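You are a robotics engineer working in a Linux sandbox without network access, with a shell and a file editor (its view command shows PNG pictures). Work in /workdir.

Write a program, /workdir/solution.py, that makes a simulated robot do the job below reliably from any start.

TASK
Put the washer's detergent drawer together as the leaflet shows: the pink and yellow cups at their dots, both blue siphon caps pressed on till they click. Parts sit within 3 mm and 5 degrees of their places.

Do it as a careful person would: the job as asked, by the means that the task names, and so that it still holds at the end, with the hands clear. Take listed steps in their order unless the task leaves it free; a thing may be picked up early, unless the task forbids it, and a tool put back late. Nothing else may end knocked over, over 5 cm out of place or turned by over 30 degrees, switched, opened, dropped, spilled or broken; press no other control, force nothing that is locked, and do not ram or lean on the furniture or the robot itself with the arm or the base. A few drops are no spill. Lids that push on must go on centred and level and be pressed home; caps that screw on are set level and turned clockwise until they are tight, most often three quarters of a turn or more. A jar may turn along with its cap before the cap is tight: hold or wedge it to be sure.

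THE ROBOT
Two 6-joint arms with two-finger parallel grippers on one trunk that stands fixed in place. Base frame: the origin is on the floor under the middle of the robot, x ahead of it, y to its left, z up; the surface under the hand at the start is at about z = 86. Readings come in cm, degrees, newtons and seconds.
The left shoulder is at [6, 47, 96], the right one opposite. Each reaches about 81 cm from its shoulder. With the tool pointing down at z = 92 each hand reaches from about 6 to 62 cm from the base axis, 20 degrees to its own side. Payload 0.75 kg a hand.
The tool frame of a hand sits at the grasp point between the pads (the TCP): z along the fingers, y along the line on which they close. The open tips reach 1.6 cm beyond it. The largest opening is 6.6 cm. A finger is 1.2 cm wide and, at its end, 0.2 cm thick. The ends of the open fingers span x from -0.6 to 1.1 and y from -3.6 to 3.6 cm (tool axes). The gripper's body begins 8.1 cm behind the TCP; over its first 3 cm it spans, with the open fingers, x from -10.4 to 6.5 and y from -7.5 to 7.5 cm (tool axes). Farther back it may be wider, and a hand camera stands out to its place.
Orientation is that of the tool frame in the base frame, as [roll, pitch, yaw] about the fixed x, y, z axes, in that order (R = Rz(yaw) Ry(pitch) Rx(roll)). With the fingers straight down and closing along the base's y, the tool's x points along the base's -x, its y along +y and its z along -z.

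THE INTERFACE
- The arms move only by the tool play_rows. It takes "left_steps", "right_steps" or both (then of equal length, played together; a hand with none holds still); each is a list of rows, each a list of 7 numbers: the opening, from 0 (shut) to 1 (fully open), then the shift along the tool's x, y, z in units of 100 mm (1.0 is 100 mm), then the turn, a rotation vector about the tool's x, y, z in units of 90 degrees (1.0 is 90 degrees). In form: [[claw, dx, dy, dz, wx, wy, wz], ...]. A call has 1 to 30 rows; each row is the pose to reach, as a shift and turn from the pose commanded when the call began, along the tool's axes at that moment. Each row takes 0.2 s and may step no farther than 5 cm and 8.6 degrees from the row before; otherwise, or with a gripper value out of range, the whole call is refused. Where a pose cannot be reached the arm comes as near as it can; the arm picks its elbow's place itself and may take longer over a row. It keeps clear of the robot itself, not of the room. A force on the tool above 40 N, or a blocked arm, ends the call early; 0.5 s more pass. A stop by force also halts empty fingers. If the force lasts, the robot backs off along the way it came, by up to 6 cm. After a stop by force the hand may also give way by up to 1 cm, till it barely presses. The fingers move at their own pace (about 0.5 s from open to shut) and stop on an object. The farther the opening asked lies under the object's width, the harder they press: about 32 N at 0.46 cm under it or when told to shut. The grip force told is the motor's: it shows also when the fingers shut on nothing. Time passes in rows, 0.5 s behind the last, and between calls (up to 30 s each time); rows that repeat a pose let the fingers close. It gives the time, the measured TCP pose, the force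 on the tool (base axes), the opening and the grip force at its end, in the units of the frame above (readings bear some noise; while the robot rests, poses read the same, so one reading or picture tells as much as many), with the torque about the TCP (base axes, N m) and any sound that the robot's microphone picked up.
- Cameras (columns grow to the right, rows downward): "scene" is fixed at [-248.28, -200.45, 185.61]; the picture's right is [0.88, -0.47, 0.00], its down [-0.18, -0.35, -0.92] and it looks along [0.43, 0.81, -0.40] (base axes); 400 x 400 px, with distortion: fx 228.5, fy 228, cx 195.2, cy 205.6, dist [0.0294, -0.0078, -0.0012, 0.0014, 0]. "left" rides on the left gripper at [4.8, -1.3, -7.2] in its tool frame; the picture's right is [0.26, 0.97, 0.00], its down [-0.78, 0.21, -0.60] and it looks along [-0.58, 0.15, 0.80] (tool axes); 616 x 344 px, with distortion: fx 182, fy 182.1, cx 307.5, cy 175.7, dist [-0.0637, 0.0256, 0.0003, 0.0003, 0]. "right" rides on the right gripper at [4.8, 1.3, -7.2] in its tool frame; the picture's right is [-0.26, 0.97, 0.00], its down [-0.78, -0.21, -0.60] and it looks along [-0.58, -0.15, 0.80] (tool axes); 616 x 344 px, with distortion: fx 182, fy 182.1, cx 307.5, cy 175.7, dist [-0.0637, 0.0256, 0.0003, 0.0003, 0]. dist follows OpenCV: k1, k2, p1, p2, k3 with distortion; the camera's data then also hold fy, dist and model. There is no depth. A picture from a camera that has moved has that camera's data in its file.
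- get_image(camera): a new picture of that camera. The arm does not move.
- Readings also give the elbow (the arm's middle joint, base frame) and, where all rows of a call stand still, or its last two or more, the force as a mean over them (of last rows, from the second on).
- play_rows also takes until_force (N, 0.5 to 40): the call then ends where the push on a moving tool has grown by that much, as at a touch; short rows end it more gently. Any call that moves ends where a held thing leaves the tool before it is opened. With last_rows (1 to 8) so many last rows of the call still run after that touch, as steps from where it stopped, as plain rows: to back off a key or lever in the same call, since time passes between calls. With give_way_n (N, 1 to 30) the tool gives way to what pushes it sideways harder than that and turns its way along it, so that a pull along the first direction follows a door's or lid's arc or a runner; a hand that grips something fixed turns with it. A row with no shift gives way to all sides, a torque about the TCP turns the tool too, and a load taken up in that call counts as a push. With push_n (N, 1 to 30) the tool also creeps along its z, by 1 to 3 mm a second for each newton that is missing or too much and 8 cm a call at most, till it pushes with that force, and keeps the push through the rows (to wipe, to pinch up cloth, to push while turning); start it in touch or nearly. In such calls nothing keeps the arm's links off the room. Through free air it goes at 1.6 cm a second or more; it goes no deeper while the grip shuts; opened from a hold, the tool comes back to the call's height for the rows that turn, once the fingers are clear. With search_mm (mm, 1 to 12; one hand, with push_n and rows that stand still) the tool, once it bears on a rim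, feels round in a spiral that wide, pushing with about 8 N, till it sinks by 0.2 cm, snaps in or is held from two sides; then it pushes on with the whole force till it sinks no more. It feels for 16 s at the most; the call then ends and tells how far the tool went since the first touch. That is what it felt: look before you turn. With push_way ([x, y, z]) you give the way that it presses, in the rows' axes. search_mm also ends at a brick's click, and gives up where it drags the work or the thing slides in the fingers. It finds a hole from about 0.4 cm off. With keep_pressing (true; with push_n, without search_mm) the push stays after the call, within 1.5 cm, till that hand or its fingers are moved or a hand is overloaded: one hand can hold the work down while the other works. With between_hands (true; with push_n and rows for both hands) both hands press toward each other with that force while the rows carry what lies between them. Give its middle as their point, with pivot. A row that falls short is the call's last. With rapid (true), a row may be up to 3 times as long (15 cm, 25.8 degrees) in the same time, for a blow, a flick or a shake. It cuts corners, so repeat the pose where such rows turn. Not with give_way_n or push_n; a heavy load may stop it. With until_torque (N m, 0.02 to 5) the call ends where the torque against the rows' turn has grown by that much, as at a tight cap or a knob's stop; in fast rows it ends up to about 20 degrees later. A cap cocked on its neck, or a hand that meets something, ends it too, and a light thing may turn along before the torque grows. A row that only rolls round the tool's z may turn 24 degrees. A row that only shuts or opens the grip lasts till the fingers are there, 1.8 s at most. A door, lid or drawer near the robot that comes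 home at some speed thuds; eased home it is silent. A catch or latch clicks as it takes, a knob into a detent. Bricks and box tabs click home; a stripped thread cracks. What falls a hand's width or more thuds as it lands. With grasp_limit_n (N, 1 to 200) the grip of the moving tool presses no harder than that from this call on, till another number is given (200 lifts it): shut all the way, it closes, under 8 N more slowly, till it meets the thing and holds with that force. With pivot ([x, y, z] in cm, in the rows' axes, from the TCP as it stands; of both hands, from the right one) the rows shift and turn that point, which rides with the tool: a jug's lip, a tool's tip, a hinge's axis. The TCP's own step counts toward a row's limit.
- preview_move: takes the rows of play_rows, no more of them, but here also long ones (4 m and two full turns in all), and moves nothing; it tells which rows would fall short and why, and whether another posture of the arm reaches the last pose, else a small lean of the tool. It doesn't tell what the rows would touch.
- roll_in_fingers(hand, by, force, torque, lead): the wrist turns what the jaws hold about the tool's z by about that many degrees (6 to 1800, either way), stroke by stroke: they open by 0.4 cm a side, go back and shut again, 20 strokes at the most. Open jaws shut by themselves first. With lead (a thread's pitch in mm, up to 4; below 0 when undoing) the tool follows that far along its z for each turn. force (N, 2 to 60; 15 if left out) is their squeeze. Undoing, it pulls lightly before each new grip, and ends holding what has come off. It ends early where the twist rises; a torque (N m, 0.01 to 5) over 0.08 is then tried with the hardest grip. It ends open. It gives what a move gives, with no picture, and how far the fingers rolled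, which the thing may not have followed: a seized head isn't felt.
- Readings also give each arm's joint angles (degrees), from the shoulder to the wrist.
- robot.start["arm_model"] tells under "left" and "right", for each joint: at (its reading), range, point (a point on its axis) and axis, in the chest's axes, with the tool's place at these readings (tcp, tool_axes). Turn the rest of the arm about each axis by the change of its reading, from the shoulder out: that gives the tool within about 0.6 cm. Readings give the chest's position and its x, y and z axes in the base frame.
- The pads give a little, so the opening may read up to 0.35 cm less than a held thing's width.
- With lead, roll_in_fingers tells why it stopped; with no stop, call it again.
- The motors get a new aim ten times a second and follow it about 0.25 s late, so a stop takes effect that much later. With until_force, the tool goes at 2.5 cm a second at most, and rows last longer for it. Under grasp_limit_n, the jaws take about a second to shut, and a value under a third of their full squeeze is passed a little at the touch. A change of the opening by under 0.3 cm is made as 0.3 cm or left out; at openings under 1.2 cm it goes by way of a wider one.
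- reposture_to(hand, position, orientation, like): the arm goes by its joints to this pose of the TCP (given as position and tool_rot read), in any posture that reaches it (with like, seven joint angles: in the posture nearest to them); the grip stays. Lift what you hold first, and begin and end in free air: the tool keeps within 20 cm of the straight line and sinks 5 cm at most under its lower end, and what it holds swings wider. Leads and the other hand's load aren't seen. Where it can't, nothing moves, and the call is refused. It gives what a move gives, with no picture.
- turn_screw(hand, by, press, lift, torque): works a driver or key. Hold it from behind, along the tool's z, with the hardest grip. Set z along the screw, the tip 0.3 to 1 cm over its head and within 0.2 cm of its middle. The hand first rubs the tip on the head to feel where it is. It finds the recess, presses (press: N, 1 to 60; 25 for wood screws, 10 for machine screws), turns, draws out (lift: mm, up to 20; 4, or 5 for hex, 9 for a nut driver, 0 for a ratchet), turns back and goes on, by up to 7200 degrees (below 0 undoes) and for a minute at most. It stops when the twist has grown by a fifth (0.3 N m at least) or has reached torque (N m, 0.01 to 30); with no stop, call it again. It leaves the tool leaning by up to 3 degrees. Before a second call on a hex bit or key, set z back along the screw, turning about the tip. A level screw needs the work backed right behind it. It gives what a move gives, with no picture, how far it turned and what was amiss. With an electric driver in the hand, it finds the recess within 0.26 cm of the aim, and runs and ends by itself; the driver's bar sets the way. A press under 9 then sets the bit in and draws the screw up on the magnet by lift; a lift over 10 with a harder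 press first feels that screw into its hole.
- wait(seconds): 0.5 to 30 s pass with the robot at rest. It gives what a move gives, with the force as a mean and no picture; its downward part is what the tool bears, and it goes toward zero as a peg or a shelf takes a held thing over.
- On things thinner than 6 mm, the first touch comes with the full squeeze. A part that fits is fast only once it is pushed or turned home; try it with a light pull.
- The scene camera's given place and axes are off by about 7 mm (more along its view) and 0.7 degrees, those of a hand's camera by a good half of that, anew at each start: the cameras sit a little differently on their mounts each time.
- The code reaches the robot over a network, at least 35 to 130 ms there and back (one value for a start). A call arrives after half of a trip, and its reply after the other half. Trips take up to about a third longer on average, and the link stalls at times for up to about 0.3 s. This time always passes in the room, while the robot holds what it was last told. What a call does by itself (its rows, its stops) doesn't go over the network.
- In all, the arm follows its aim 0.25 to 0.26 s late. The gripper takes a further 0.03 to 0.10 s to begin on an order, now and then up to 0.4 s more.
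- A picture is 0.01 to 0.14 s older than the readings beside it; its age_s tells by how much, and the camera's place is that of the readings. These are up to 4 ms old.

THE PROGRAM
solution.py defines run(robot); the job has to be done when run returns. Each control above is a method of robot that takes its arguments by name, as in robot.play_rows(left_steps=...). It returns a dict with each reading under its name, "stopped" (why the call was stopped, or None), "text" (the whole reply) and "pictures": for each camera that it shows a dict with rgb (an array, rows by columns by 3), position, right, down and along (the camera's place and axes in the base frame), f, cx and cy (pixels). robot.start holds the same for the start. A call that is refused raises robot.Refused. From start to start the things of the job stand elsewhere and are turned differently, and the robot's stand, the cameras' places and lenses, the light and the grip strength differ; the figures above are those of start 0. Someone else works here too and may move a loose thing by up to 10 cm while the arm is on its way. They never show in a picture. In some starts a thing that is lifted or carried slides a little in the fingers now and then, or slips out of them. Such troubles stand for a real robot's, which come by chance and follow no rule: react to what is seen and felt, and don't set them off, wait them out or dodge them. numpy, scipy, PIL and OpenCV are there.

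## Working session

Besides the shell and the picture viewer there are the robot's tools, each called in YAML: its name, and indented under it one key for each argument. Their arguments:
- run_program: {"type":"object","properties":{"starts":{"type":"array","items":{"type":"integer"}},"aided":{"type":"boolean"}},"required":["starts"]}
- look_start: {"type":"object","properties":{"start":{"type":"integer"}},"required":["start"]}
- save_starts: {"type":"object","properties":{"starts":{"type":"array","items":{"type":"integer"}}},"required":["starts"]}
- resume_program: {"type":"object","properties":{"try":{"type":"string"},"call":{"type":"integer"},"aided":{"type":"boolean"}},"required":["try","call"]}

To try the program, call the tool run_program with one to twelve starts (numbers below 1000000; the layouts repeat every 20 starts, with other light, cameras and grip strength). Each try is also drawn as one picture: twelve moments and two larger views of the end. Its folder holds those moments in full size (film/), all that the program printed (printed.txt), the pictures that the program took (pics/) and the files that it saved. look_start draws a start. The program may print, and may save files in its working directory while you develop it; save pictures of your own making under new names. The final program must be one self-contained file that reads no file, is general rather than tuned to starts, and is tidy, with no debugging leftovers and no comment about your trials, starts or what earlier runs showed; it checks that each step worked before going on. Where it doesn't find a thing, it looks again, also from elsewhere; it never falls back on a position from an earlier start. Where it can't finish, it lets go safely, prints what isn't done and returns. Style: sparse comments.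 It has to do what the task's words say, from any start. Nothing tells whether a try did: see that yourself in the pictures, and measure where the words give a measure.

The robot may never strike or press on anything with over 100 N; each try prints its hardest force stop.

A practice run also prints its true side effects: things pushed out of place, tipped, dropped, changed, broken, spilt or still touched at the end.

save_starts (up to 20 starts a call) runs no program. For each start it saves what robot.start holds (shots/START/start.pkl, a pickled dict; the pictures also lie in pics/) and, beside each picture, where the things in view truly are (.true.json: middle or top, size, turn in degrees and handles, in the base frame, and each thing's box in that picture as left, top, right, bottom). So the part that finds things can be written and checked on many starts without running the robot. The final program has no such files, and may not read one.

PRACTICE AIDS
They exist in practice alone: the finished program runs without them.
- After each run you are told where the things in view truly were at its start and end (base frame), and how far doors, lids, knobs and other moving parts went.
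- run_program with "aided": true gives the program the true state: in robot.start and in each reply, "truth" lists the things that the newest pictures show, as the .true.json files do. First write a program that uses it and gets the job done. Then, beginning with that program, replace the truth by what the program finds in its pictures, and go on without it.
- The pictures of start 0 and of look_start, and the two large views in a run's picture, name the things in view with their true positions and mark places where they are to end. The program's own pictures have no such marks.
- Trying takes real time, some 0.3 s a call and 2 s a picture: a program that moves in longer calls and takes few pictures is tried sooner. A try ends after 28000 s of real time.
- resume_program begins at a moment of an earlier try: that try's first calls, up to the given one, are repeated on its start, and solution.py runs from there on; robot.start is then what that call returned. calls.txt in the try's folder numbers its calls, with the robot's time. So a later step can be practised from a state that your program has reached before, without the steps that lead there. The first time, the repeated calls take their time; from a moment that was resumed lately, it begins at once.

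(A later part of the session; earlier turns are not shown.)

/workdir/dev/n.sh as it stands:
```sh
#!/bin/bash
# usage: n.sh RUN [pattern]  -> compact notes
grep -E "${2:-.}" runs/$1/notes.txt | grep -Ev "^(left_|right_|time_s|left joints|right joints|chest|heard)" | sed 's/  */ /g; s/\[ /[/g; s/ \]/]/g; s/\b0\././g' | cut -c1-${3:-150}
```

run_program:
  starts: [2,4,7,8,9,10,11,12]
  aided: true

```text
start 2: the program ran to its end; ended at 899 s after 535 calls; force stops 0; side effects: none; picture: runs/016_start2/film.png
truly, at the start (base frame, cm): detergent drawer shell middle [52.3, 13.3, 88.6], turned -91.0 degrees; softener cup middle [39.0, 27.0, 87.7], turned 128.0 degrees; bleach cup middle [39.0, 10.5, 87.7], turned -90.0 degrees; liquid gate middle [39.2, -9.7, 89.4], turned -85.0 degrees; strainer plate middle [39.6, -14.2, 89.4], turned -85.0 degrees; front panel middle [48.4, -11.1, 89.5], turned -8.0 degrees; siphon cap middle [35.5, 1.9, 86.9], turned -120.0 degrees; siphon cap middle [40.7, 1.0, 86.9], turned -128.0 degrees; detergent drawer leaflet middle [48.4, -43.7, 99.3], turned -90.0 degrees; drying block middle [39.4, -12.0, 86.8], turned -85.0 degrees; bath thermometer middle [65.0, 30.6, 86.8], turned -90.0 degrees
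truly, at the end (base frame, cm): detergent drawer shell middle [41.9, 5.1, 88.6], turned -4.0 degrees; softener cup middle [36.0, 8.5, 88.1], turned -4.0 degrees; bleach cup middle [43.0, 7.9, 88.1], turned -4.0 degrees; liquid gate middle [40.1, 2.3, 89.3], turned -4.0 degrees; strainer plate middle [37.5, -17.5, 89.4], turned -91.0 degrees; cup cover middle [39.5, 8.2, 91.7], turned -4.0 degrees; front panel middle [45.4, -17.0, 89.5], turned 16.0 degrees; siphon cap middle [43.0, 7.9, 89.0], turned -52.0 degrees; siphon cap middle [36.0, 8.5, 89.0], turned -64.0 degrees; detergent drawer leaflet middle [48.4, -45.0, 99.3], turned -90.0 degrees; drying block middle [37.6, -14.9, 86.8], turned -91.0 degrees
truly, parts that move: top middle right bench drawer slides from 0 (shut) to 368 (open) mm: 0 at the start, 0 to 0 on the way, 0 at the end; thermometer button slides from 0 (shut) to 4 (open) mm: -0 at the start, -0 to -0 on the way, -0 at the end; top middle left bench drawer slides from 0 (shut) to 368 (open) mm: 0 at the start, 0 to 0 on the way, 0 at the end; toothbrush button slides from 0 (shut) to 4 (open) mm: -0 at the start, -0 to -0 on the way, -0 at the end; brush head turns from 0 (shut) to 360 (open) degrees: -0 at the start, -0 to -0 on the way, -0 at the end; top right bench drawer slides from 0 (shut) to 368 (open) mm: 0 at the start, 0 to 0 on the way, 0 at the end
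6 done; troubles 13

start 4: the program ran to its end; ended at 727 s after 509 calls; force stops 0; side effects: none; picture: runs/016_start4/film.png
truly, at the start (base frame, cm): detergent drawer shell middle [53.8, 10.1, 88.6], turned -97.0 degrees; softener cup middle [38.2, 27.3, 87.7], turned -115.0 degrees; bleach cup middle [40.6, 15.7, 87.7], turned -108.0 degrees; liquid gate middle [45.0, -10.2, 89.4], turned -94.0 degrees; strainer plate middle [44.7, -14.8, 89.4], turned -94.0 degrees; cup cover middle [58.9, -13.4, 87.2], turned -175.0 degrees; front panel middle [43.7, -4.9, 89.5], turned -88.0 degrees; siphon cap middle [40.0, 8.6, 86.9], turned -72.0 degrees; siphon cap middle [39.9, 0.5, 87.8], turned -109.0 degrees; drying block middle [44.9, -12.5, 86.8], turned -94.0 degrees; detergent drawer leaflet middle [48.9, -41.7, 99.3], turned -91.0 degrees; bath thermometer middle [65.0, 30.6, 86.8], turned -90.0 degrees; denture middle [68.8, 12.2, 86.7], turned -75.0 degrees; top middle right bench drawer middle [54.0, 8.4, 71.1], slid to 0.0 (shut 0.0, open 36.8); battery tester middle [67.0, -1.0, 87.9], turned -90.0 degrees
truly, at the end (base frame, cm): detergent drawer shell middle [42.8, 3.6, 88.6], turned -172.0 degrees; softener cup middle [49.4, 1.7, 88.1], turned -172.0 degrees; bleach cup middle [42.4, 0.7, 88.1], turned -172.0 degrees; liquid gate middle [43.9, 6.8, 89.4], turned 9.0 degrees; strainer plate middle [34.1, -0.5, 89.3], turned 8.0 degrees; cup cover middle [45.8, 1.2, 91.7], turned -172.0 degrees; front panel middle [54.5, 5.3, 89.5], turned -172.0 degrees; siphon cap middle [49.4, 1.7, 89.0], turned -152.0 degrees; siphon cap middle [42.4, 0.7, 89.0], turned -78.0 degrees; detergent drawer leaflet middle [48.9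, -41.7, 99.3], turned -91.0 degrees; drying block middle [44.8, -12.5, 86.8], turned -94.0 degrees
truly, parts that move: top middle right bench drawer slides from 0 (shut) to 368 (open) mm: 0 at the start, 0 to 0 on the way, 0 at the end; top middle left bench drawer slides from 0 (shut) to 368 (open) mm: 0 at the start, 0 to 0 on the way, 0 at the end; brush head turns from 0 (shut) to 360 (open) degrees: -0 at the start, -0 to -0 on the way, -0 at the end; thermometer button slides from 0 (shut) to 4 (open) mm: -0 at the start, -0 to -0 on the way, -0 at the end; toothbrush button slides from 0 (shut) to 4 (open) mm: -0 at the start, -0 to -0 on the way, -0 at the end; humidifier dial turns from 0 (shut) to 90 (open) degrees: 0 at the start, 0 to 0 on the way, 0 at the end; top right bench drawer slides from 0 (shut) to 368 (open) mm: 0 at the start, 0 to 0 on the way, 0 at the end
8 done; troubles 2

start 7: the program ran to its end; ended at 685 s after 391 calls; force stops 0; side effects: none; picture: runs/016_start7/film.png
truly, at the start (base frame, cm): detergent drawer shell middle [44.0, 8.2, 88.6], turned 90.0 degrees; softener cup middle [43.3, 24.1, 87.7], turned -81.0 degrees; bleach cup middle [30.9, 8.8, 87.7], turned -106.0 degrees; liquid gate middle [29.0, -9.9, 89.4], turned -91.0 degrees; strainer plate middle [28.9, -14.5, 89.4], turned -91.0 degrees; cup cover middle [45.7, -17.5, 87.2], turned -90.0 degrees; front panel middle [38.5, -13.8, 89.5], turned 9.0 degrees; siphon cap middle [33.3, -1.6, 86.9], turned -61.0 degrees; siphon cap middle [27.2, -1.4, 86.9], turned 44.0 degrees; drying block middle [28.9, -12.2, 86.8], turned -91.0 degrees; battery tester middle [57.0, -6.0, 87.9], turned -90.0 degrees; bath thermometer middle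 [55.0, 25.6, 86.8], turned -90.0 degrees; denture middle [58.8, 7.2, 86.7], turned -75.0 degrees; detergent drawer leaflet middle [37.9, -48.3, 99.3], turned -89.0 degrees; top middle right bench drawer middle [44.0, 3.4, 71.1], slid to 0.0 (shut 0.0, open 36.8); brush head middle [68.8, 15.0, 107.5], turned to -0.0 degrees (shut 0.0, open 360.0)
truly, at the end (base frame, cm): detergent drawer shell middle [34.3, 3.5, 88.6], turned 153.0 degrees; softener cup middle [38.5, -1.8, 88.1], turned 153.0 degrees; bleach cup middle [32.3, 1.4, 88.1], turned -27.0 degrees; strainer plate middle [24.8, 5.1, 89.4], turned -27.0 degrees; cup cover middle [35.4, -0.2, 91.7], turned 153.0 degrees; front panel middle [44.8, -1.7, 89.5], turned 153.0 degrees; siphon cap middle [38.5, -1.8, 89.0], turned -26.0 degrees; siphon cap middle [32.3, 1.4, 89.0], turned -85.0 degrees; detergent drawer leaflet middle [37.9, -48.3, 99.3], turned -89.0 degrees; drying block middle [28.9, -12.2, 86.8], turned -91.0 degrees; water jug middle [58.6, 40.2, 94.0], turned -150.0 degrees
truly, parts that move: top middle right bench drawer slides from 0 (shut) to 368 (open) mm: 0 at the start, 0 to 0 on the way, 0 at the end; brush head turns from 0 (shut) to 360 (open) degrees: -0 at the start, -0 to -0 on the way, -0 at the end; thermometer button slides from 0 (shut) to 4 (open) mm: -0 at the start, -0 to -0 on the way, -0 at the end; toothbrush button slides from 0 (shut) to 4 (open) mm: -0 at the start, -0 to -0 on the way, -0 at the end; top right bench drawer slides from 0 (shut) to 368 (open) mm: 0 at the start, 0 to 0 on the way, 0 at the end; next dose button slides from 0 (shut) to 4 (open) mm: -0 at the start, -0 to -0 on the way, -0 at the end
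8 done; troubles 4

start 8: the program ran to its end; ended at 561 s after 361 calls; force stops 0; side effects: none; picture: runs/016_start8/film.png
truly, at the start (base frame, cm): detergent drawer shell middle [43.2, 8.5, 88.6], turned -98.0 degrees; softener cup middle [30.6, 21.7, 87.7], turned -113.0 degrees; bleach cup middle [30.8, 11.1, 87.7], turned -93.0 degrees; liquid gate middle [30.1, -16.3, 89.4], turned -82.0 degrees; strainer plate middle [30.7, -20.8, 89.4], turned -82.0 degrees; cup cover middle [46.3, -15.5, 87.2], turned -91.0 degrees; front panel middle [39.1, -13.5, 89.5], turned 1.0 degrees; siphon cap middle [27.5, -3.8, 86.9], turned -17.0 degrees; siphon cap middle [27.4, 1.3, 86.9], turned 79.0 degrees; drying block middle [30.4, -18.5, 86.8], turned -82.0 degrees; battery tester middle [57.0, -6.0, 87.9], turned -90.0 degrees; detergent drawer leaflet middle [38.9, -48.6, 99.3], turned -93.0 degrees; bath thermometer middle [55.0, 25.6, 86.8], turned -90.0 degrees; wet hairbrush middle [56.0, -35.1, 87.6], turned -84.0 degrees; dosing cup middle [64.0, -23.0, 88.0], turned -90.0 degrees; denture middle [58.8, 7.2, 86.7], turned -75.0 degrees
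truly, at the end (base frame, cm): detergent drawer shell middle [34.0, 8.5, 88.6], turned 38.0 degrees; softener cup middle [27.4, 7.0, 88.1], turned 38.0 degrees; bleach cup middle [32.9, 11.3, 88.1], turned 38.0 degrees; liquid gate middle [34.7, 5.2, 89.4], turned 38.0 degrees; strainer plate middle [39.5, 16.6, 89.3], turned 38.0 degrees; cup cover middle [30.2, 9.2, 91.7], turned -142.0 degrees; front panel middle [24.7, 1.2, 89.5], turned 38.0 degrees; siphon cap middle [27.4, 7.0, 89.0], turned 8.0 degrees; siphon cap middle [32.9, 11.3, 89.0], turned -29.0 degrees; detergent drawer leaflet middle [38.9, -48.6, 99.3], turned -93.0 degrees; drying block middle [30.4, -18.7, 86.8], turned -82.0 degrees; water jug middle [58.6, 40.2, 94.0], turned -150.0 degrees; bath thermometer middle [55.0, 25.6, 86.8], turned -90.0 degrees
truly, parts that move: brush head turns from 0 (shut) to 360 (open) degrees: -0 at the start, -0 to -0 on the way, -0 at the end; top middle right bench drawer slides from 0 (shut) to 368 (open) mm: 0 at the start, 0 to 0 on the way, 0 at the end; thermometer button slides from 0 (shut) to 4 (open) mm: -0 at the start, -0 to -0 on the way, -0 at the end; toothbrush button slides from 0 (shut) to 4 (open) mm: -0 at the start, -0 to -0 on the way, -0 at the end; top right bench drawer slides from 0 (shut) to 368 (open) mm: 0 at the start, 0 to 0 on the way, 0 at the end
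8 done; troubles 1

start 9: the program ran to its end; ended at 601 s after 377 calls; force stops 0; side effects: none; picture: runs/016_start9/film.png
truly, at the start (base frame, cm): detergent drawer shell middle [43.2, 9.5, 88.6], turned -99.0 degrees; softener cup middle [28.0, 23.3, 87.7], turned -139.0 degrees; bleach cup middle [28.1, 12.1, 87.7], turned -83.0 degrees; liquid gate middle [30.8, -12.5, 89.4], turned -78.0 degrees; strainer plate middle [31.8, -17.0, 89.4], turned -78.0 degrees; cup cover middle [45.7, -12.5, 87.2], turned -90.0 degrees; front panel middle [39.7, -13.1, 89.5], turned 0.0 degrees; siphon cap middle [30.2, 1.7, 86.9], turned -108.0 degrees; siphon cap middle [29.9, -5.1, 86.9], turned 129.0 degrees; drying block middle [31.3, -14.7, 86.8], turned -78.0 degrees; detergent drawer leaflet middle [38.4, -43.7, 99.3], turned -90.0 degrees; bath thermometer middle [55.0, 30.6, 86.8], turned -90.0 degrees; denture middle [58.8, 12.2, 86.7], turned -75.0 degrees; wet hairbrush middle [56.0, -30.1, 87.6], turned -84.0 degrees; battery tester middle [57.0, -1.0, 87.9], turned -90.0 degrees; brush head middle [68.8, 20.0, 107.5], turned to -0.0 degrees (shut 0.0, open 360.0)
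truly, at the end (base frame, cm): detergent drawer shell middle [32.7, 7.3, 88.6], turned -14.0 degrees; softener cup middle [27.4, 11.6, 88.1], turned -15.0 degrees; bleach cup middle [34.2, 9.8, 88.1], turned -14.0 degrees; liquid gate middle [30.4, 4.9, 89.3], turned -14.0 degrees; strainer plate middle [42.4, 7.8, 89.3], turned -14.0 degrees; cup cover middle [30.9, 10.8, 91.7], turned -14.0 degrees; front panel middle [46.4, 9.6, 89.5], turned 168.0 degrees; siphon cap middle [34.2, 9.8, 89.0], turned -51.0 degrees; siphon cap middle [27.4, 11.6, 89.0], turned 18.0 degrees; detergent drawer leaflet middle [38.4, -43.7, 99.3], turned -90.0 degrees; drying block middle [31.3, -14.7, 86.8], turned -78.0 degrees; water jug middle [58.6, 45.2, 94.0], turned -150.0 degrees
truly, parts that move: brush head turns from 0 (shut) to 360 (open) degrees: -0 at the start, -0 to -0 on the way, -0 at the end; thermometer button slides from 0 (shut) to 4 (open) mm: -0 at the start, -0 to -0 on the way, -0 at the end; top middle right bench drawer slides from 0 (shut) to 368 (open) mm: 0 at the start, 0 to 0 on the way, 0 at the end; toothbrush button slides from 0 (shut) to 4 (open) mm: -0 at the start, -0 to -0 on the way, -0 at the end; top right bench drawer slides from 0 (shut) to 368 (open) mm: 0 at the start, 0 to 0 on the way, 0 at the end
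8 done; troubles 3

start 10: the program ran to its end; ended at 1161 s after 456 calls; force stops 0; side effects: none; picture: runs/016_start10/film.png
truly, at the start (base frame, cm): detergent drawer shell middle [43.7, 13.0, 88.6], turned -89.0 degrees; softener cup middle [32.7, 25.6, 87.7], turned -83.0 degrees; bleach cup middle [30.5, 14.9, 87.7], turned -61.0 degrees; liquid gate middle [30.4, -9.1, 89.4], turned -74.0 degrees; strainer plate middle [31.7, -13.5, 89.4], turned -74.0 degrees; cup cover middle [46.0, -11.0, 87.2], turned -87.0 degrees; front panel middle [38.2, -12.6, 89.5], turned -1.0 degrees; siphon cap middle [29.3, 2.2, 86.9], turned -30.0 degrees; siphon cap middle [32.3, -3.1, 86.9], turned -162.0 degrees; drying block middle [31.1, -11.3, 86.8], turned -74.0 degrees; bath thermometer middle [55.0, 30.6, 86.8], turned -90.0 degrees; denture middle [58.8, 12.2, 86.7], turned -75.0 degrees; brush head middle [68.8, 20.0, 107.5], turned to -0.0 degrees (shut 0.0, open 360.0); battery tester middle [57.0, -1.0, 87.9], turned -90.0 degrees; detergent drawer leaflet middle [36.8, -43.6, 99.3], turned -87.0 degrees; top middle right bench drawer middle [44.0, 8.4, 71.1], slid to 0.0 (shut 0.0, open 36.8)
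truly, at the end (base frame, cm): detergent drawer shell middle [36.9, 2.5, 88.6], turned -177.0 degrees; softener cup middle [43.1, -0.1, 88.1], turned -178.0 degrees; bleach cup middle [36.1, -0.5, 88.1], turned 3.0 degrees; front panel middle [46.1, -14.7, 89.5], turned -44.0 degrees; siphon cap middle [43.1, -0.1, 89.0], turned 88.0 degrees; siphon cap middle [36.1, -0.5, 89.0], turned 130.0 degrees; detergent drawer leaflet middle [36.8, -43.6, 99.3], turned -87.0 degrees; water jug middle [58.6, 45.2, 94.0], turned -150.0 degrees
truly, parts that move: brush head turns from 0 (shut) to 360 (open) degrees: -0 at the start, -0 to -0 on the way, -0 at the end; top middle right bench drawer slides from 0 (shut) to 368 (open) mm: 0 at the start, 0 to 0 on the way, 0 at the end; thermometer button slides from 0 (shut) to 4 (open) mm: -0 at the start, -0 to -0 on the way, -0 at the end; toothbrush button slides from 0 (shut) to 4 (open) mm: -0 at the start, -0 to -0 on the way, -0 at the end; top right bench drawer slides from 0 (shut) to 368 (open) mm: 0 at the start, 0 to 0 on the way, 0 at the end
4 done; troubles 3

start 11: the program ran to its end; ended at 916 s after 410 calls; force stops 0; side effects: wd siphon1 on the floor; picture: runs/016_start11/film.png
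truly, at the start (base frame, cm): detergent drawer shell middle [49.0, 20.0, 88.6], turned -90.0 degrees; softener cup middle [36.0, 27.1, 87.7], turned -81.0 degrees; bleach cup middle [36.8, 19.0, 87.7], turned -110.0 degrees; liquid gate middle [36.1, -1.5, 89.4], turned -86.0 degrees; strainer plate middle [36.5, -6.1, 89.4], turned -86.0 degrees; cup cover middle [50.3, -7.7, 87.2], turned -90.0 degrees; front panel middle [43.1, -8.9, 89.5], turned -1.0 degrees; siphon cap middle [41.0, 3.6, 86.9], turned -18.0 degrees; siphon cap middle [29.3, 12.4, 86.9], turned -122.0 degrees; drying block middle [36.3, -3.8, 86.8], turned -86.0 degrees; bath thermometer middle [60.0, 35.6, 86.8], turned -90.0 degrees; denture middle [63.8, 17.2, 86.7], turned -75.0 degrees; brush head middle [73.8, 25.0, 107.5], turned to -0.0 degrees (shut 0.0, open 360.0); water jug middle [63.6, 50.2, 94.0], turned -150.0 degrees; battery tester middle [62.0, 4.0, 87.9], turned -90.0 degrees; electric toothbrush middle [75.0, 25.0, 97.2], turned -90.0 degrees
truly, at the end (base frame, cm): detergent drawer shell middle [40.1, 9.2, 88.6], turned 179.0 degrees; softener cup middle [46.2, 6.3, 88.1], turned 179.0 degrees; bleach cup middle [39.2, 6.4, 88.1], turned 180.0 degrees; liquid gate middle [36.1, -1.5, 89.4], turned -86.0 degrees; strainer plate middle [36.5, -6.1, 89.4], turned -86.0 degrees; cup cover middle [50.3, -7.7, 87.2], turned -90.0 degrees; front panel middle [43.1, -8.9, 89.5], turned -1.0 degrees; siphon cap middle [46.2, 6.3, 89.0], turned 90.0 degrees; detergent drawer leaflet middle [42.7, -39.0, 99.3], turned -90.0 degrees
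truly, parts that move: brush head turns from 0 (shut) to 360 (open) degrees: -0 at the start, -0 to -0 on the way, -0 at the end; top middle right bench drawer slides from 0 (shut) to 368 (open) mm: 0 at the start, 0 to 0 on the way, 0 at the end; toothbrush button slides from 0 (shut) to 4 (open) mm: -0 at the start, -0 to -0 on the way, -0 at the end; thermometer button slides from 0 (shut) to 4 (open) mm: -0 at the start, -0 to -0 on the way, -0 at the end; top right bench drawer slides from 0 (shut) to 368 (open) mm: 0 at the start, 0 to 0 on the way, 0 at the end
3 done; troubles 2

start 12: the program ran to its end; ended at 718 s after 454 calls; force stops 0; side effects: none; picture: runs/016_start12/film.png
truly, at the start (base frame, cm): detergent drawer shell middle [47.5, 12.0, 88.6], turned -91.0 degrees; softener cup middle [35.4, 29.4, 87.7], turned -120.0 degrees; bleach cup middle [35.0, 14.1, 87.7], turned -72.0 degrees; liquid gate middle [36.2, -11.7, 89.4], turned -89.0 degrees; strainer plate middle [36.3, -16.3, 89.4], turned -89.0 degrees; cup cover middle [50.7, -12.5, 87.2], turned -90.0 degrees; front panel middle [44.0, -11.9, 89.5], turned -6.0 degrees; siphon cap middle [34.6, 6.8, 86.9], turned 127.0 degrees; siphon cap middle [36.8, -3.0, 86.9], turned 6.0 degrees; drying block middle [36.3, -14.0, 86.8], turned -89.0 degrees; detergent drawer leaflet middle [43.4, -43.7, 99.3], turned -90.0 degrees; battery tester middle [62.0, -1.0, 87.9], turned -90.0 degrees; thermometer button middle [60.0, 26.2, 87.9], slid to -0.0 (shut 0.0, open 0.4); denture middle [63.8, 12.2, 86.7], turned -75.0 degrees; bath thermometer middle [60.0, 30.6, 86.8], turned -90.0 degrees; top middle right bench drawer middle [49.0, 8.4, 71.1], slid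 to 0.0 (shut 0.0, open 36.8)
truly, at the end (base frame, cm): detergent drawer shell middle [36.3, 8.4, 88.6], turned 100.0 degrees; bleach cup middle [33.3, 8.7, 88.1], turned 100.0 degrees; liquid gate middle [39.5, 7.4, 89.4], turned 100.0 degrees; cup cover middle [33.9, 5.3, 91.7], turned 100.0 degrees; front panel middle [38.5, -3.3, 89.5], turned 100.0 degrees; siphon cap middle [33.3, 8.7, 89.0], turned 85.0 degrees; detergent drawer leaflet middle [43.4, -43.7, 99.3], turned -90.0 degrees; drying block middle [36.3, -14.2, 86.8], turned -88.0 degrees
truly, parts that move: thermometer button slides from 0 (shut) to 4 (open) mm: -0 at the start, -0 to -0 on the way, -0 at the end; top middle right bench drawer slides from 0 (shut) to 368 (open) mm: 0 at the start, 0 to 0 on the way, 0 at the end; top middle left bench drawer slides from 0 (shut) to 368 (open) mm: 0 at the start, 0 to 0 on the way, 0 at the end; toothbrush button slides from 0 (shut) to 4 (open) mm: -0 at the start, -0 to -0 on the way, -0 at the end; brush head turns from 0 (shut) to 360 (open) degrees: -0 at the start, -0 to -0 on the way, -0 at the end; top right bench drawer slides from 0 (shut) to 368 (open) mm: 0 at the start, 0 to 0 on the way, 0 at the end; next dose button slides from 0 (shut) to 4 (open) mm: -0 at the start, -0 to -0 on the way, -0 at the end
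8 done; troubles 7
```

```bash
cd /workdir; for s in 9 11 10; do echo "== $s"; dev/n.sh 016_start$s "PLAN|TROUBLE|LOCATE|RECAL|TURNED|REFUSED|REPLY|Error" 90 | sed 's/PLAN //; s/TROUBLE/!!/'| tr '\n' ';'; echo; done
```

```text
== 9
[21] pink pink .48 left 5 4.60 None;[48] yellow yellow .76 left 10 4.60 None;[76] cap 1 cap 1 3.72 right 50 1.90 [25.36 -2.54];[97] cap 1 cap 1 .18 left 10 1.90 None;[127] REPLY None ['heard: snap'];[139] cap 2 cap 2 .00 left -90 1.90 [28.53 .75];[158] cap 2 cap 2 6.05 left 65 1.90 [25.46 -2.08];[174] cap 2 cap 2 .27 left 10 1.90 None;[209] REPLY None ['heard: snap'];[215] cover shell .00 left 0 .30 [32.19 6.84];[227] cover cover 4.32 right -20 1.40 None;[257] gate gate .60 right 15 1.40 None;[283] strainer strainer 3.80 right 40 1.40 None;[311] panel panel 2.21 right 10 1.40 None;[322] !! the shell is not where it was;[324] LOCATE shell 0 .44;[327] LOCATE shell 1 .57;[327] panel panel 2.18 right 10 1.40 None;[329] !! the shell is not where it was;[331] LOCATE shell 0 .57;[331] panel panel 3.68 right 10 1.40 None;[333] !! the shell is not where it was;[335] LOCATE shell 0 .00;[338] LOCATE shell 1 .45;[341] LOCATE shell 2 .40;[341] panel panel .13 right 10 1.40 [29.39 -2.7];[349] panel panel 1.09 left 15 1.40 None;
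== 11
[21] pink pink .46 left 0 4.60 None;[47] yellow yellow .63 left 10 4.60 None;[75] cap 1 cap 1 3.58 right -55 1.90 [28.03 14.02];[92] REPLY None ['heard: thud, thud, thud'];[93] !! the cap 1 is not where it was;[97] LOCATE cap 1 0 .71;[101] cap 1 cap 1 .42 left 90 3.70 [35.07 3.54];[121] cap 1 cap 1 3.83 left -55 1.90 [33.14 6.01];[142] cap 1 cap 1 .02 left 0 1.90 None;[174] REPLY None ['heard: snap'];[182] !! the cap 2 is not where it was;[186] LOCATE cap 2 0 .00;[190] LOCATE cap 2 1 .00;[193] LOCATE cap 2 2 .38;[193] cap 2 shell .00 left 0 .30 [45.82 12.98];[204] cap 2 shell .00 left 0 .30 [41.91 13.2];[215] cap 2 shell .08 left 0 .30 [42.34 14.35];[228] cap 2 shell .00 left 0 .30 [40.9 9.41];[239] cap 2 shell .00 left 0 .30 [41.99 8.42];[250] cap 2 shell .00 left 0 .30 [41.64 8.79];[261] cap 2 shell .00 left 0 .30 [40.08 9.33];[272] cap 2 shell .00 left 0 .30 [42.6 8.51];[283] cap 2 shell .00 left 0 .30 [41.46 9.22];[294] cap 2 shell .00 left 0 .30 [42.14 11.49];[305] cap 2 shell .00 left 0 .30 [41.63 12.02];[316] cap 2 shell .00 left 0 .30 [43.11 9.07];[327] cap 2 shell .00 left 0 .30 [42.32 8.44];[338] cap 2 shell .00 left 0 .30 [41.36 10.06];[349] cap 2 shell .00 left 0 .30 [43.21 8.67];[360] cap 2 shell .00 left 0 .30 [41.4 13.72];[371] cap 2 shell .00 left 0 .30 [43.84 13.35];[382] cap 2 shell .00 left 0 .30 [40.71 12.07];[394] cap 2 shell .00 left 0 .30 [39.5 8.24];
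== 10
[21] pink pink .43 left 0 4.60 None;[49] yellow yellow .59 left 5 4.60 None;[81] cap 1 cap 1 6.52 right 65 1.90 [30.51 1.4];[98] cap 1 cap 1 .02 left 0 1.90 None;[131] REPLY None ['heard: snap'];[139] cap 2 cap 2 3.86 right 55 1.90 [31.57 -2.];[158] cap 2 cap 2 .22 left 10 1.90 None;[191] REPLY None ['heard: snap'];[197] cover shell .00 left 0 .30 [29.48 7.21];[208] cover shell .41 left -10 .30 [35.35 8.06];[228] !! the shell is not where it was;[232] LOCATE shell 0 .00;[235] LOCATE shell 1 .39;[237] LOCATE shell 2 .51;[237] cover cover 1.45 right 10 1.40 None;[240] !! the cover is not where it was;[244] LOCATE cover 0 .58;[244] cover shell .17 left 10 .30 [36.3 4.64];[257] cover shell .18 left 10 .30 [35.91 2.66];[270] cover shell .00 right 0 .30 [37.06 2.19];[275] !! the shell is not where it was;[280] LOCATE shell 0 .77;[280] cover shell .19 left 10 .30 [35.24 2.74];[293] cover shell .19 left 10 .30 [39.2 9.87];[307] cover shell .18 left 10 .30 [35.96 2.86];[318] cover shell .18 left 10 .30 [35.95 4.71];[331] cover shell .18 left 10 .30 [36.65 3.71];[342] cover shell .18 left 10 .30 [35.51 3.2];[355] cover shell .18 left 10 .30 [36.98 2.31];[366] cover shell .19 left 10 .30 [36.29 5.73];[377] cover shell .18 left 10 .30 [37.13 5.11];[388] cover shell .17 left 10 .30 [36.81 4.23];[401] cover shell .17 left 10 .30 [37.56 3.75];[416] cover shell .18 left 10 .30 [35.96 2.93];[429] cover shell .17 left 10 .30 [36.29 2.93];[440] cover shell .17 left 10 .30 [36.57 1.82];
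```

```bash
cd /workdir && for s in 2 4 7 8 12; do echo "== $s"; dev/n.sh 016_start$s "PLAN|TROUBLE|LOCATE|RECAL|TURNED|REFUSED|REPLY|Error" 90 | grep -B1 -A2 -E "TROUBLE|RECAL|TURNED" | sed 's/PLAN //; s/TROUBLE/!!/'| tr '\n' ';'; echo; done
```

```text
== 2
[21] pink pink .95 left 15 4.60 None;[25] !! the pink is not where it was;[28] LOCATE pink 0 .73;[28] pink pink 1.86 left -10 4.60 None;--;[303] strainer strainer 7.22 left 45 2.80 None;[305] !! the strainer is not where it was;[308] LOCATE strainer 0 .00;[310] LOCATE strainer 1 .00;--;[327] LOCATE strainer 8 .00;[327] !! the strainer cannot be found;[329] LOCATE strainer 0 .00;[331] LOCATE strainer 1 .00;--;[348] LOCATE strainer 8 .00;[348] !! the strainer cannot be found;[350] LOCATE strainer 0 .00;[352] LOCATE strainer 1 .00;--;[369] LOCATE strainer 8 .00;[369] !! the strainer cannot be found;[371] LOCATE strainer 0 .00;[373] LOCATE strainer 1 .00;--;[390] LOCATE strainer 8 .00;[390] !! the strainer cannot be found;[392] LOCATE strainer 0 .00;[394] LOCATE strainer 1 .00;--;[410] LOCATE strainer 8 .00;[410] !! the strainer cannot be found;[412] LOCATE strainer 0 .00;[414] LOCATE strainer 1 .00;--;[430] LOCATE strainer 8 .00;[430] !! the strainer cannot be found;[432] LOCATE strainer 0 .00;[434] LOCATE strainer 1 .00;--;[451] LOCATE strainer 8 .00;[451] !! the strainer cannot be found;[453] LOCATE strainer 0 .00;[455] LOCATE strainer 1 .00;--;[472] LOCATE strainer 8 .00;[472] !! the strainer cannot be found;[474] LOCATE strainer 0 .00;[476] LOCATE strainer 1 .00;--;[492] LOCATE strainer 8 .00;[492] !! the strainer cannot be found;[494] LOCATE strainer 0 .00;[496] LOCATE strainer 1 .00;--;[513] LOCATE strainer 8 .00;[513] !! the strainer cannot be found;[515] LOCATE strainer 0 .00;[517] LOCATE strainer 1 .00;--;[534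] LOCATE strainer 8 .00;[534] !! the strainer cannot be found;
== 4
[318] strainer strainer .65 right 15 1.40 None;[374] !! the strainer does not go in;[374] strainer strainer 5.26 right 15 1.40 None;[407] !! the strainer does not go in;[407] strainer strainer 10.25 right 15 1.40 None;[451] panel panel 6.08 left 40 1.40 None;
== 7
[80] cap 1 cap 1 .06 right 90 1.90 [34.26 -4.96];[82] !! the cap 1 is not where it was;[86] LOCATE cap 1 0 .83;[90] cap 1 cap 1 .00 left 90 3.70 [33.08 7.04];--;[252] gate gate 1.96 left 25 2.80 None;[281] RECAL gate;[281] strainer strainer 3.35 left 35 2.80 None;[285] !! the strainer is not where it was;[290] LOCATE strainer 0 .69;[290] strainer strainer 4.80 left 35 2.80 None;[295] !! the strainer is not where it was;[300] LOCATE strainer 0 .70;[300] strainer strainer 6.31 left 35 2.80 None;[305] !! the strainer is not where it was;[310] LOCATE strainer 0 .70;[310] strainer shell .00 left 0 .30 [34.31 3.66];
== 8
[309] panel panel 5.78 left 45 1.40 None;[317] !! the grip on the panel missed;[319] panel shell .36 left 0 .30 [33.99 8.08];[333] panel panel .27 right 0 1.40 None;
== 12
[21] pink pink .50 left 5 4.60 None;[25] !! the pink is not where it was;[28] LOCATE pink 0 .77;[28] pink pink 1.29 left 20 4.60 None;[60] yellow yellow .98 left 15 4.60 None;[88] !! the cap 1 is not where it was;[91] LOCATE cap 1 0 .84;[93] cap 1 cap 1 4.07 left 60 1.90 [35.94 11.09];--;[348] panel shell .94 left -10 .30 [40.92 7.59];[351] !! the shell is not where it was;[354] LOCATE shell 0 .70;[354] panel shell .20 left 10 .30 [36.38 9.01];[359] !! the shell is not where it was;[364] LOCATE shell 0 .60;[364] panel shell 1.69 left -10 .30 [35.77 8.33];[369] !! the shell is not where it was;[374] LOCATE shell 0 .70;[374] panel shell 1.70 left 10 .30 [35.65 8.42];[387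] panel panel 1.24 right -5 1.40 None;[413] !! a pose is out of reach;[413] panel panel 5.83 right -5 1.40 None;[416] !! a pose is out of reach;[416] panel panel .25 right -5 1.40 [44.97 -11.73];[424] panel panel .94 right 10 1.40 None;
```

```bash
cd /workdir; ls; wc -l src/*.py
```

```text
__pycache__
dev
pics
runs
shots
solution.py
src
start0
   77 src/a_math.py
   53 src/b_kin.py
   82 src/c_shape.py
  159 src/d_view.py
   28 src/e_hand.py
  107 src/f_parts.py
   92 src/g_belief.py
  182 src/h_arm.py
  170 src/i_plan.py
  105 src/j_find.py
  108 src/k_world.py
  100 src/l_crew.py
  129 src/m_plan.py
  168 src/n_hands.py
  147 src/o_job.py
 1707 total
```

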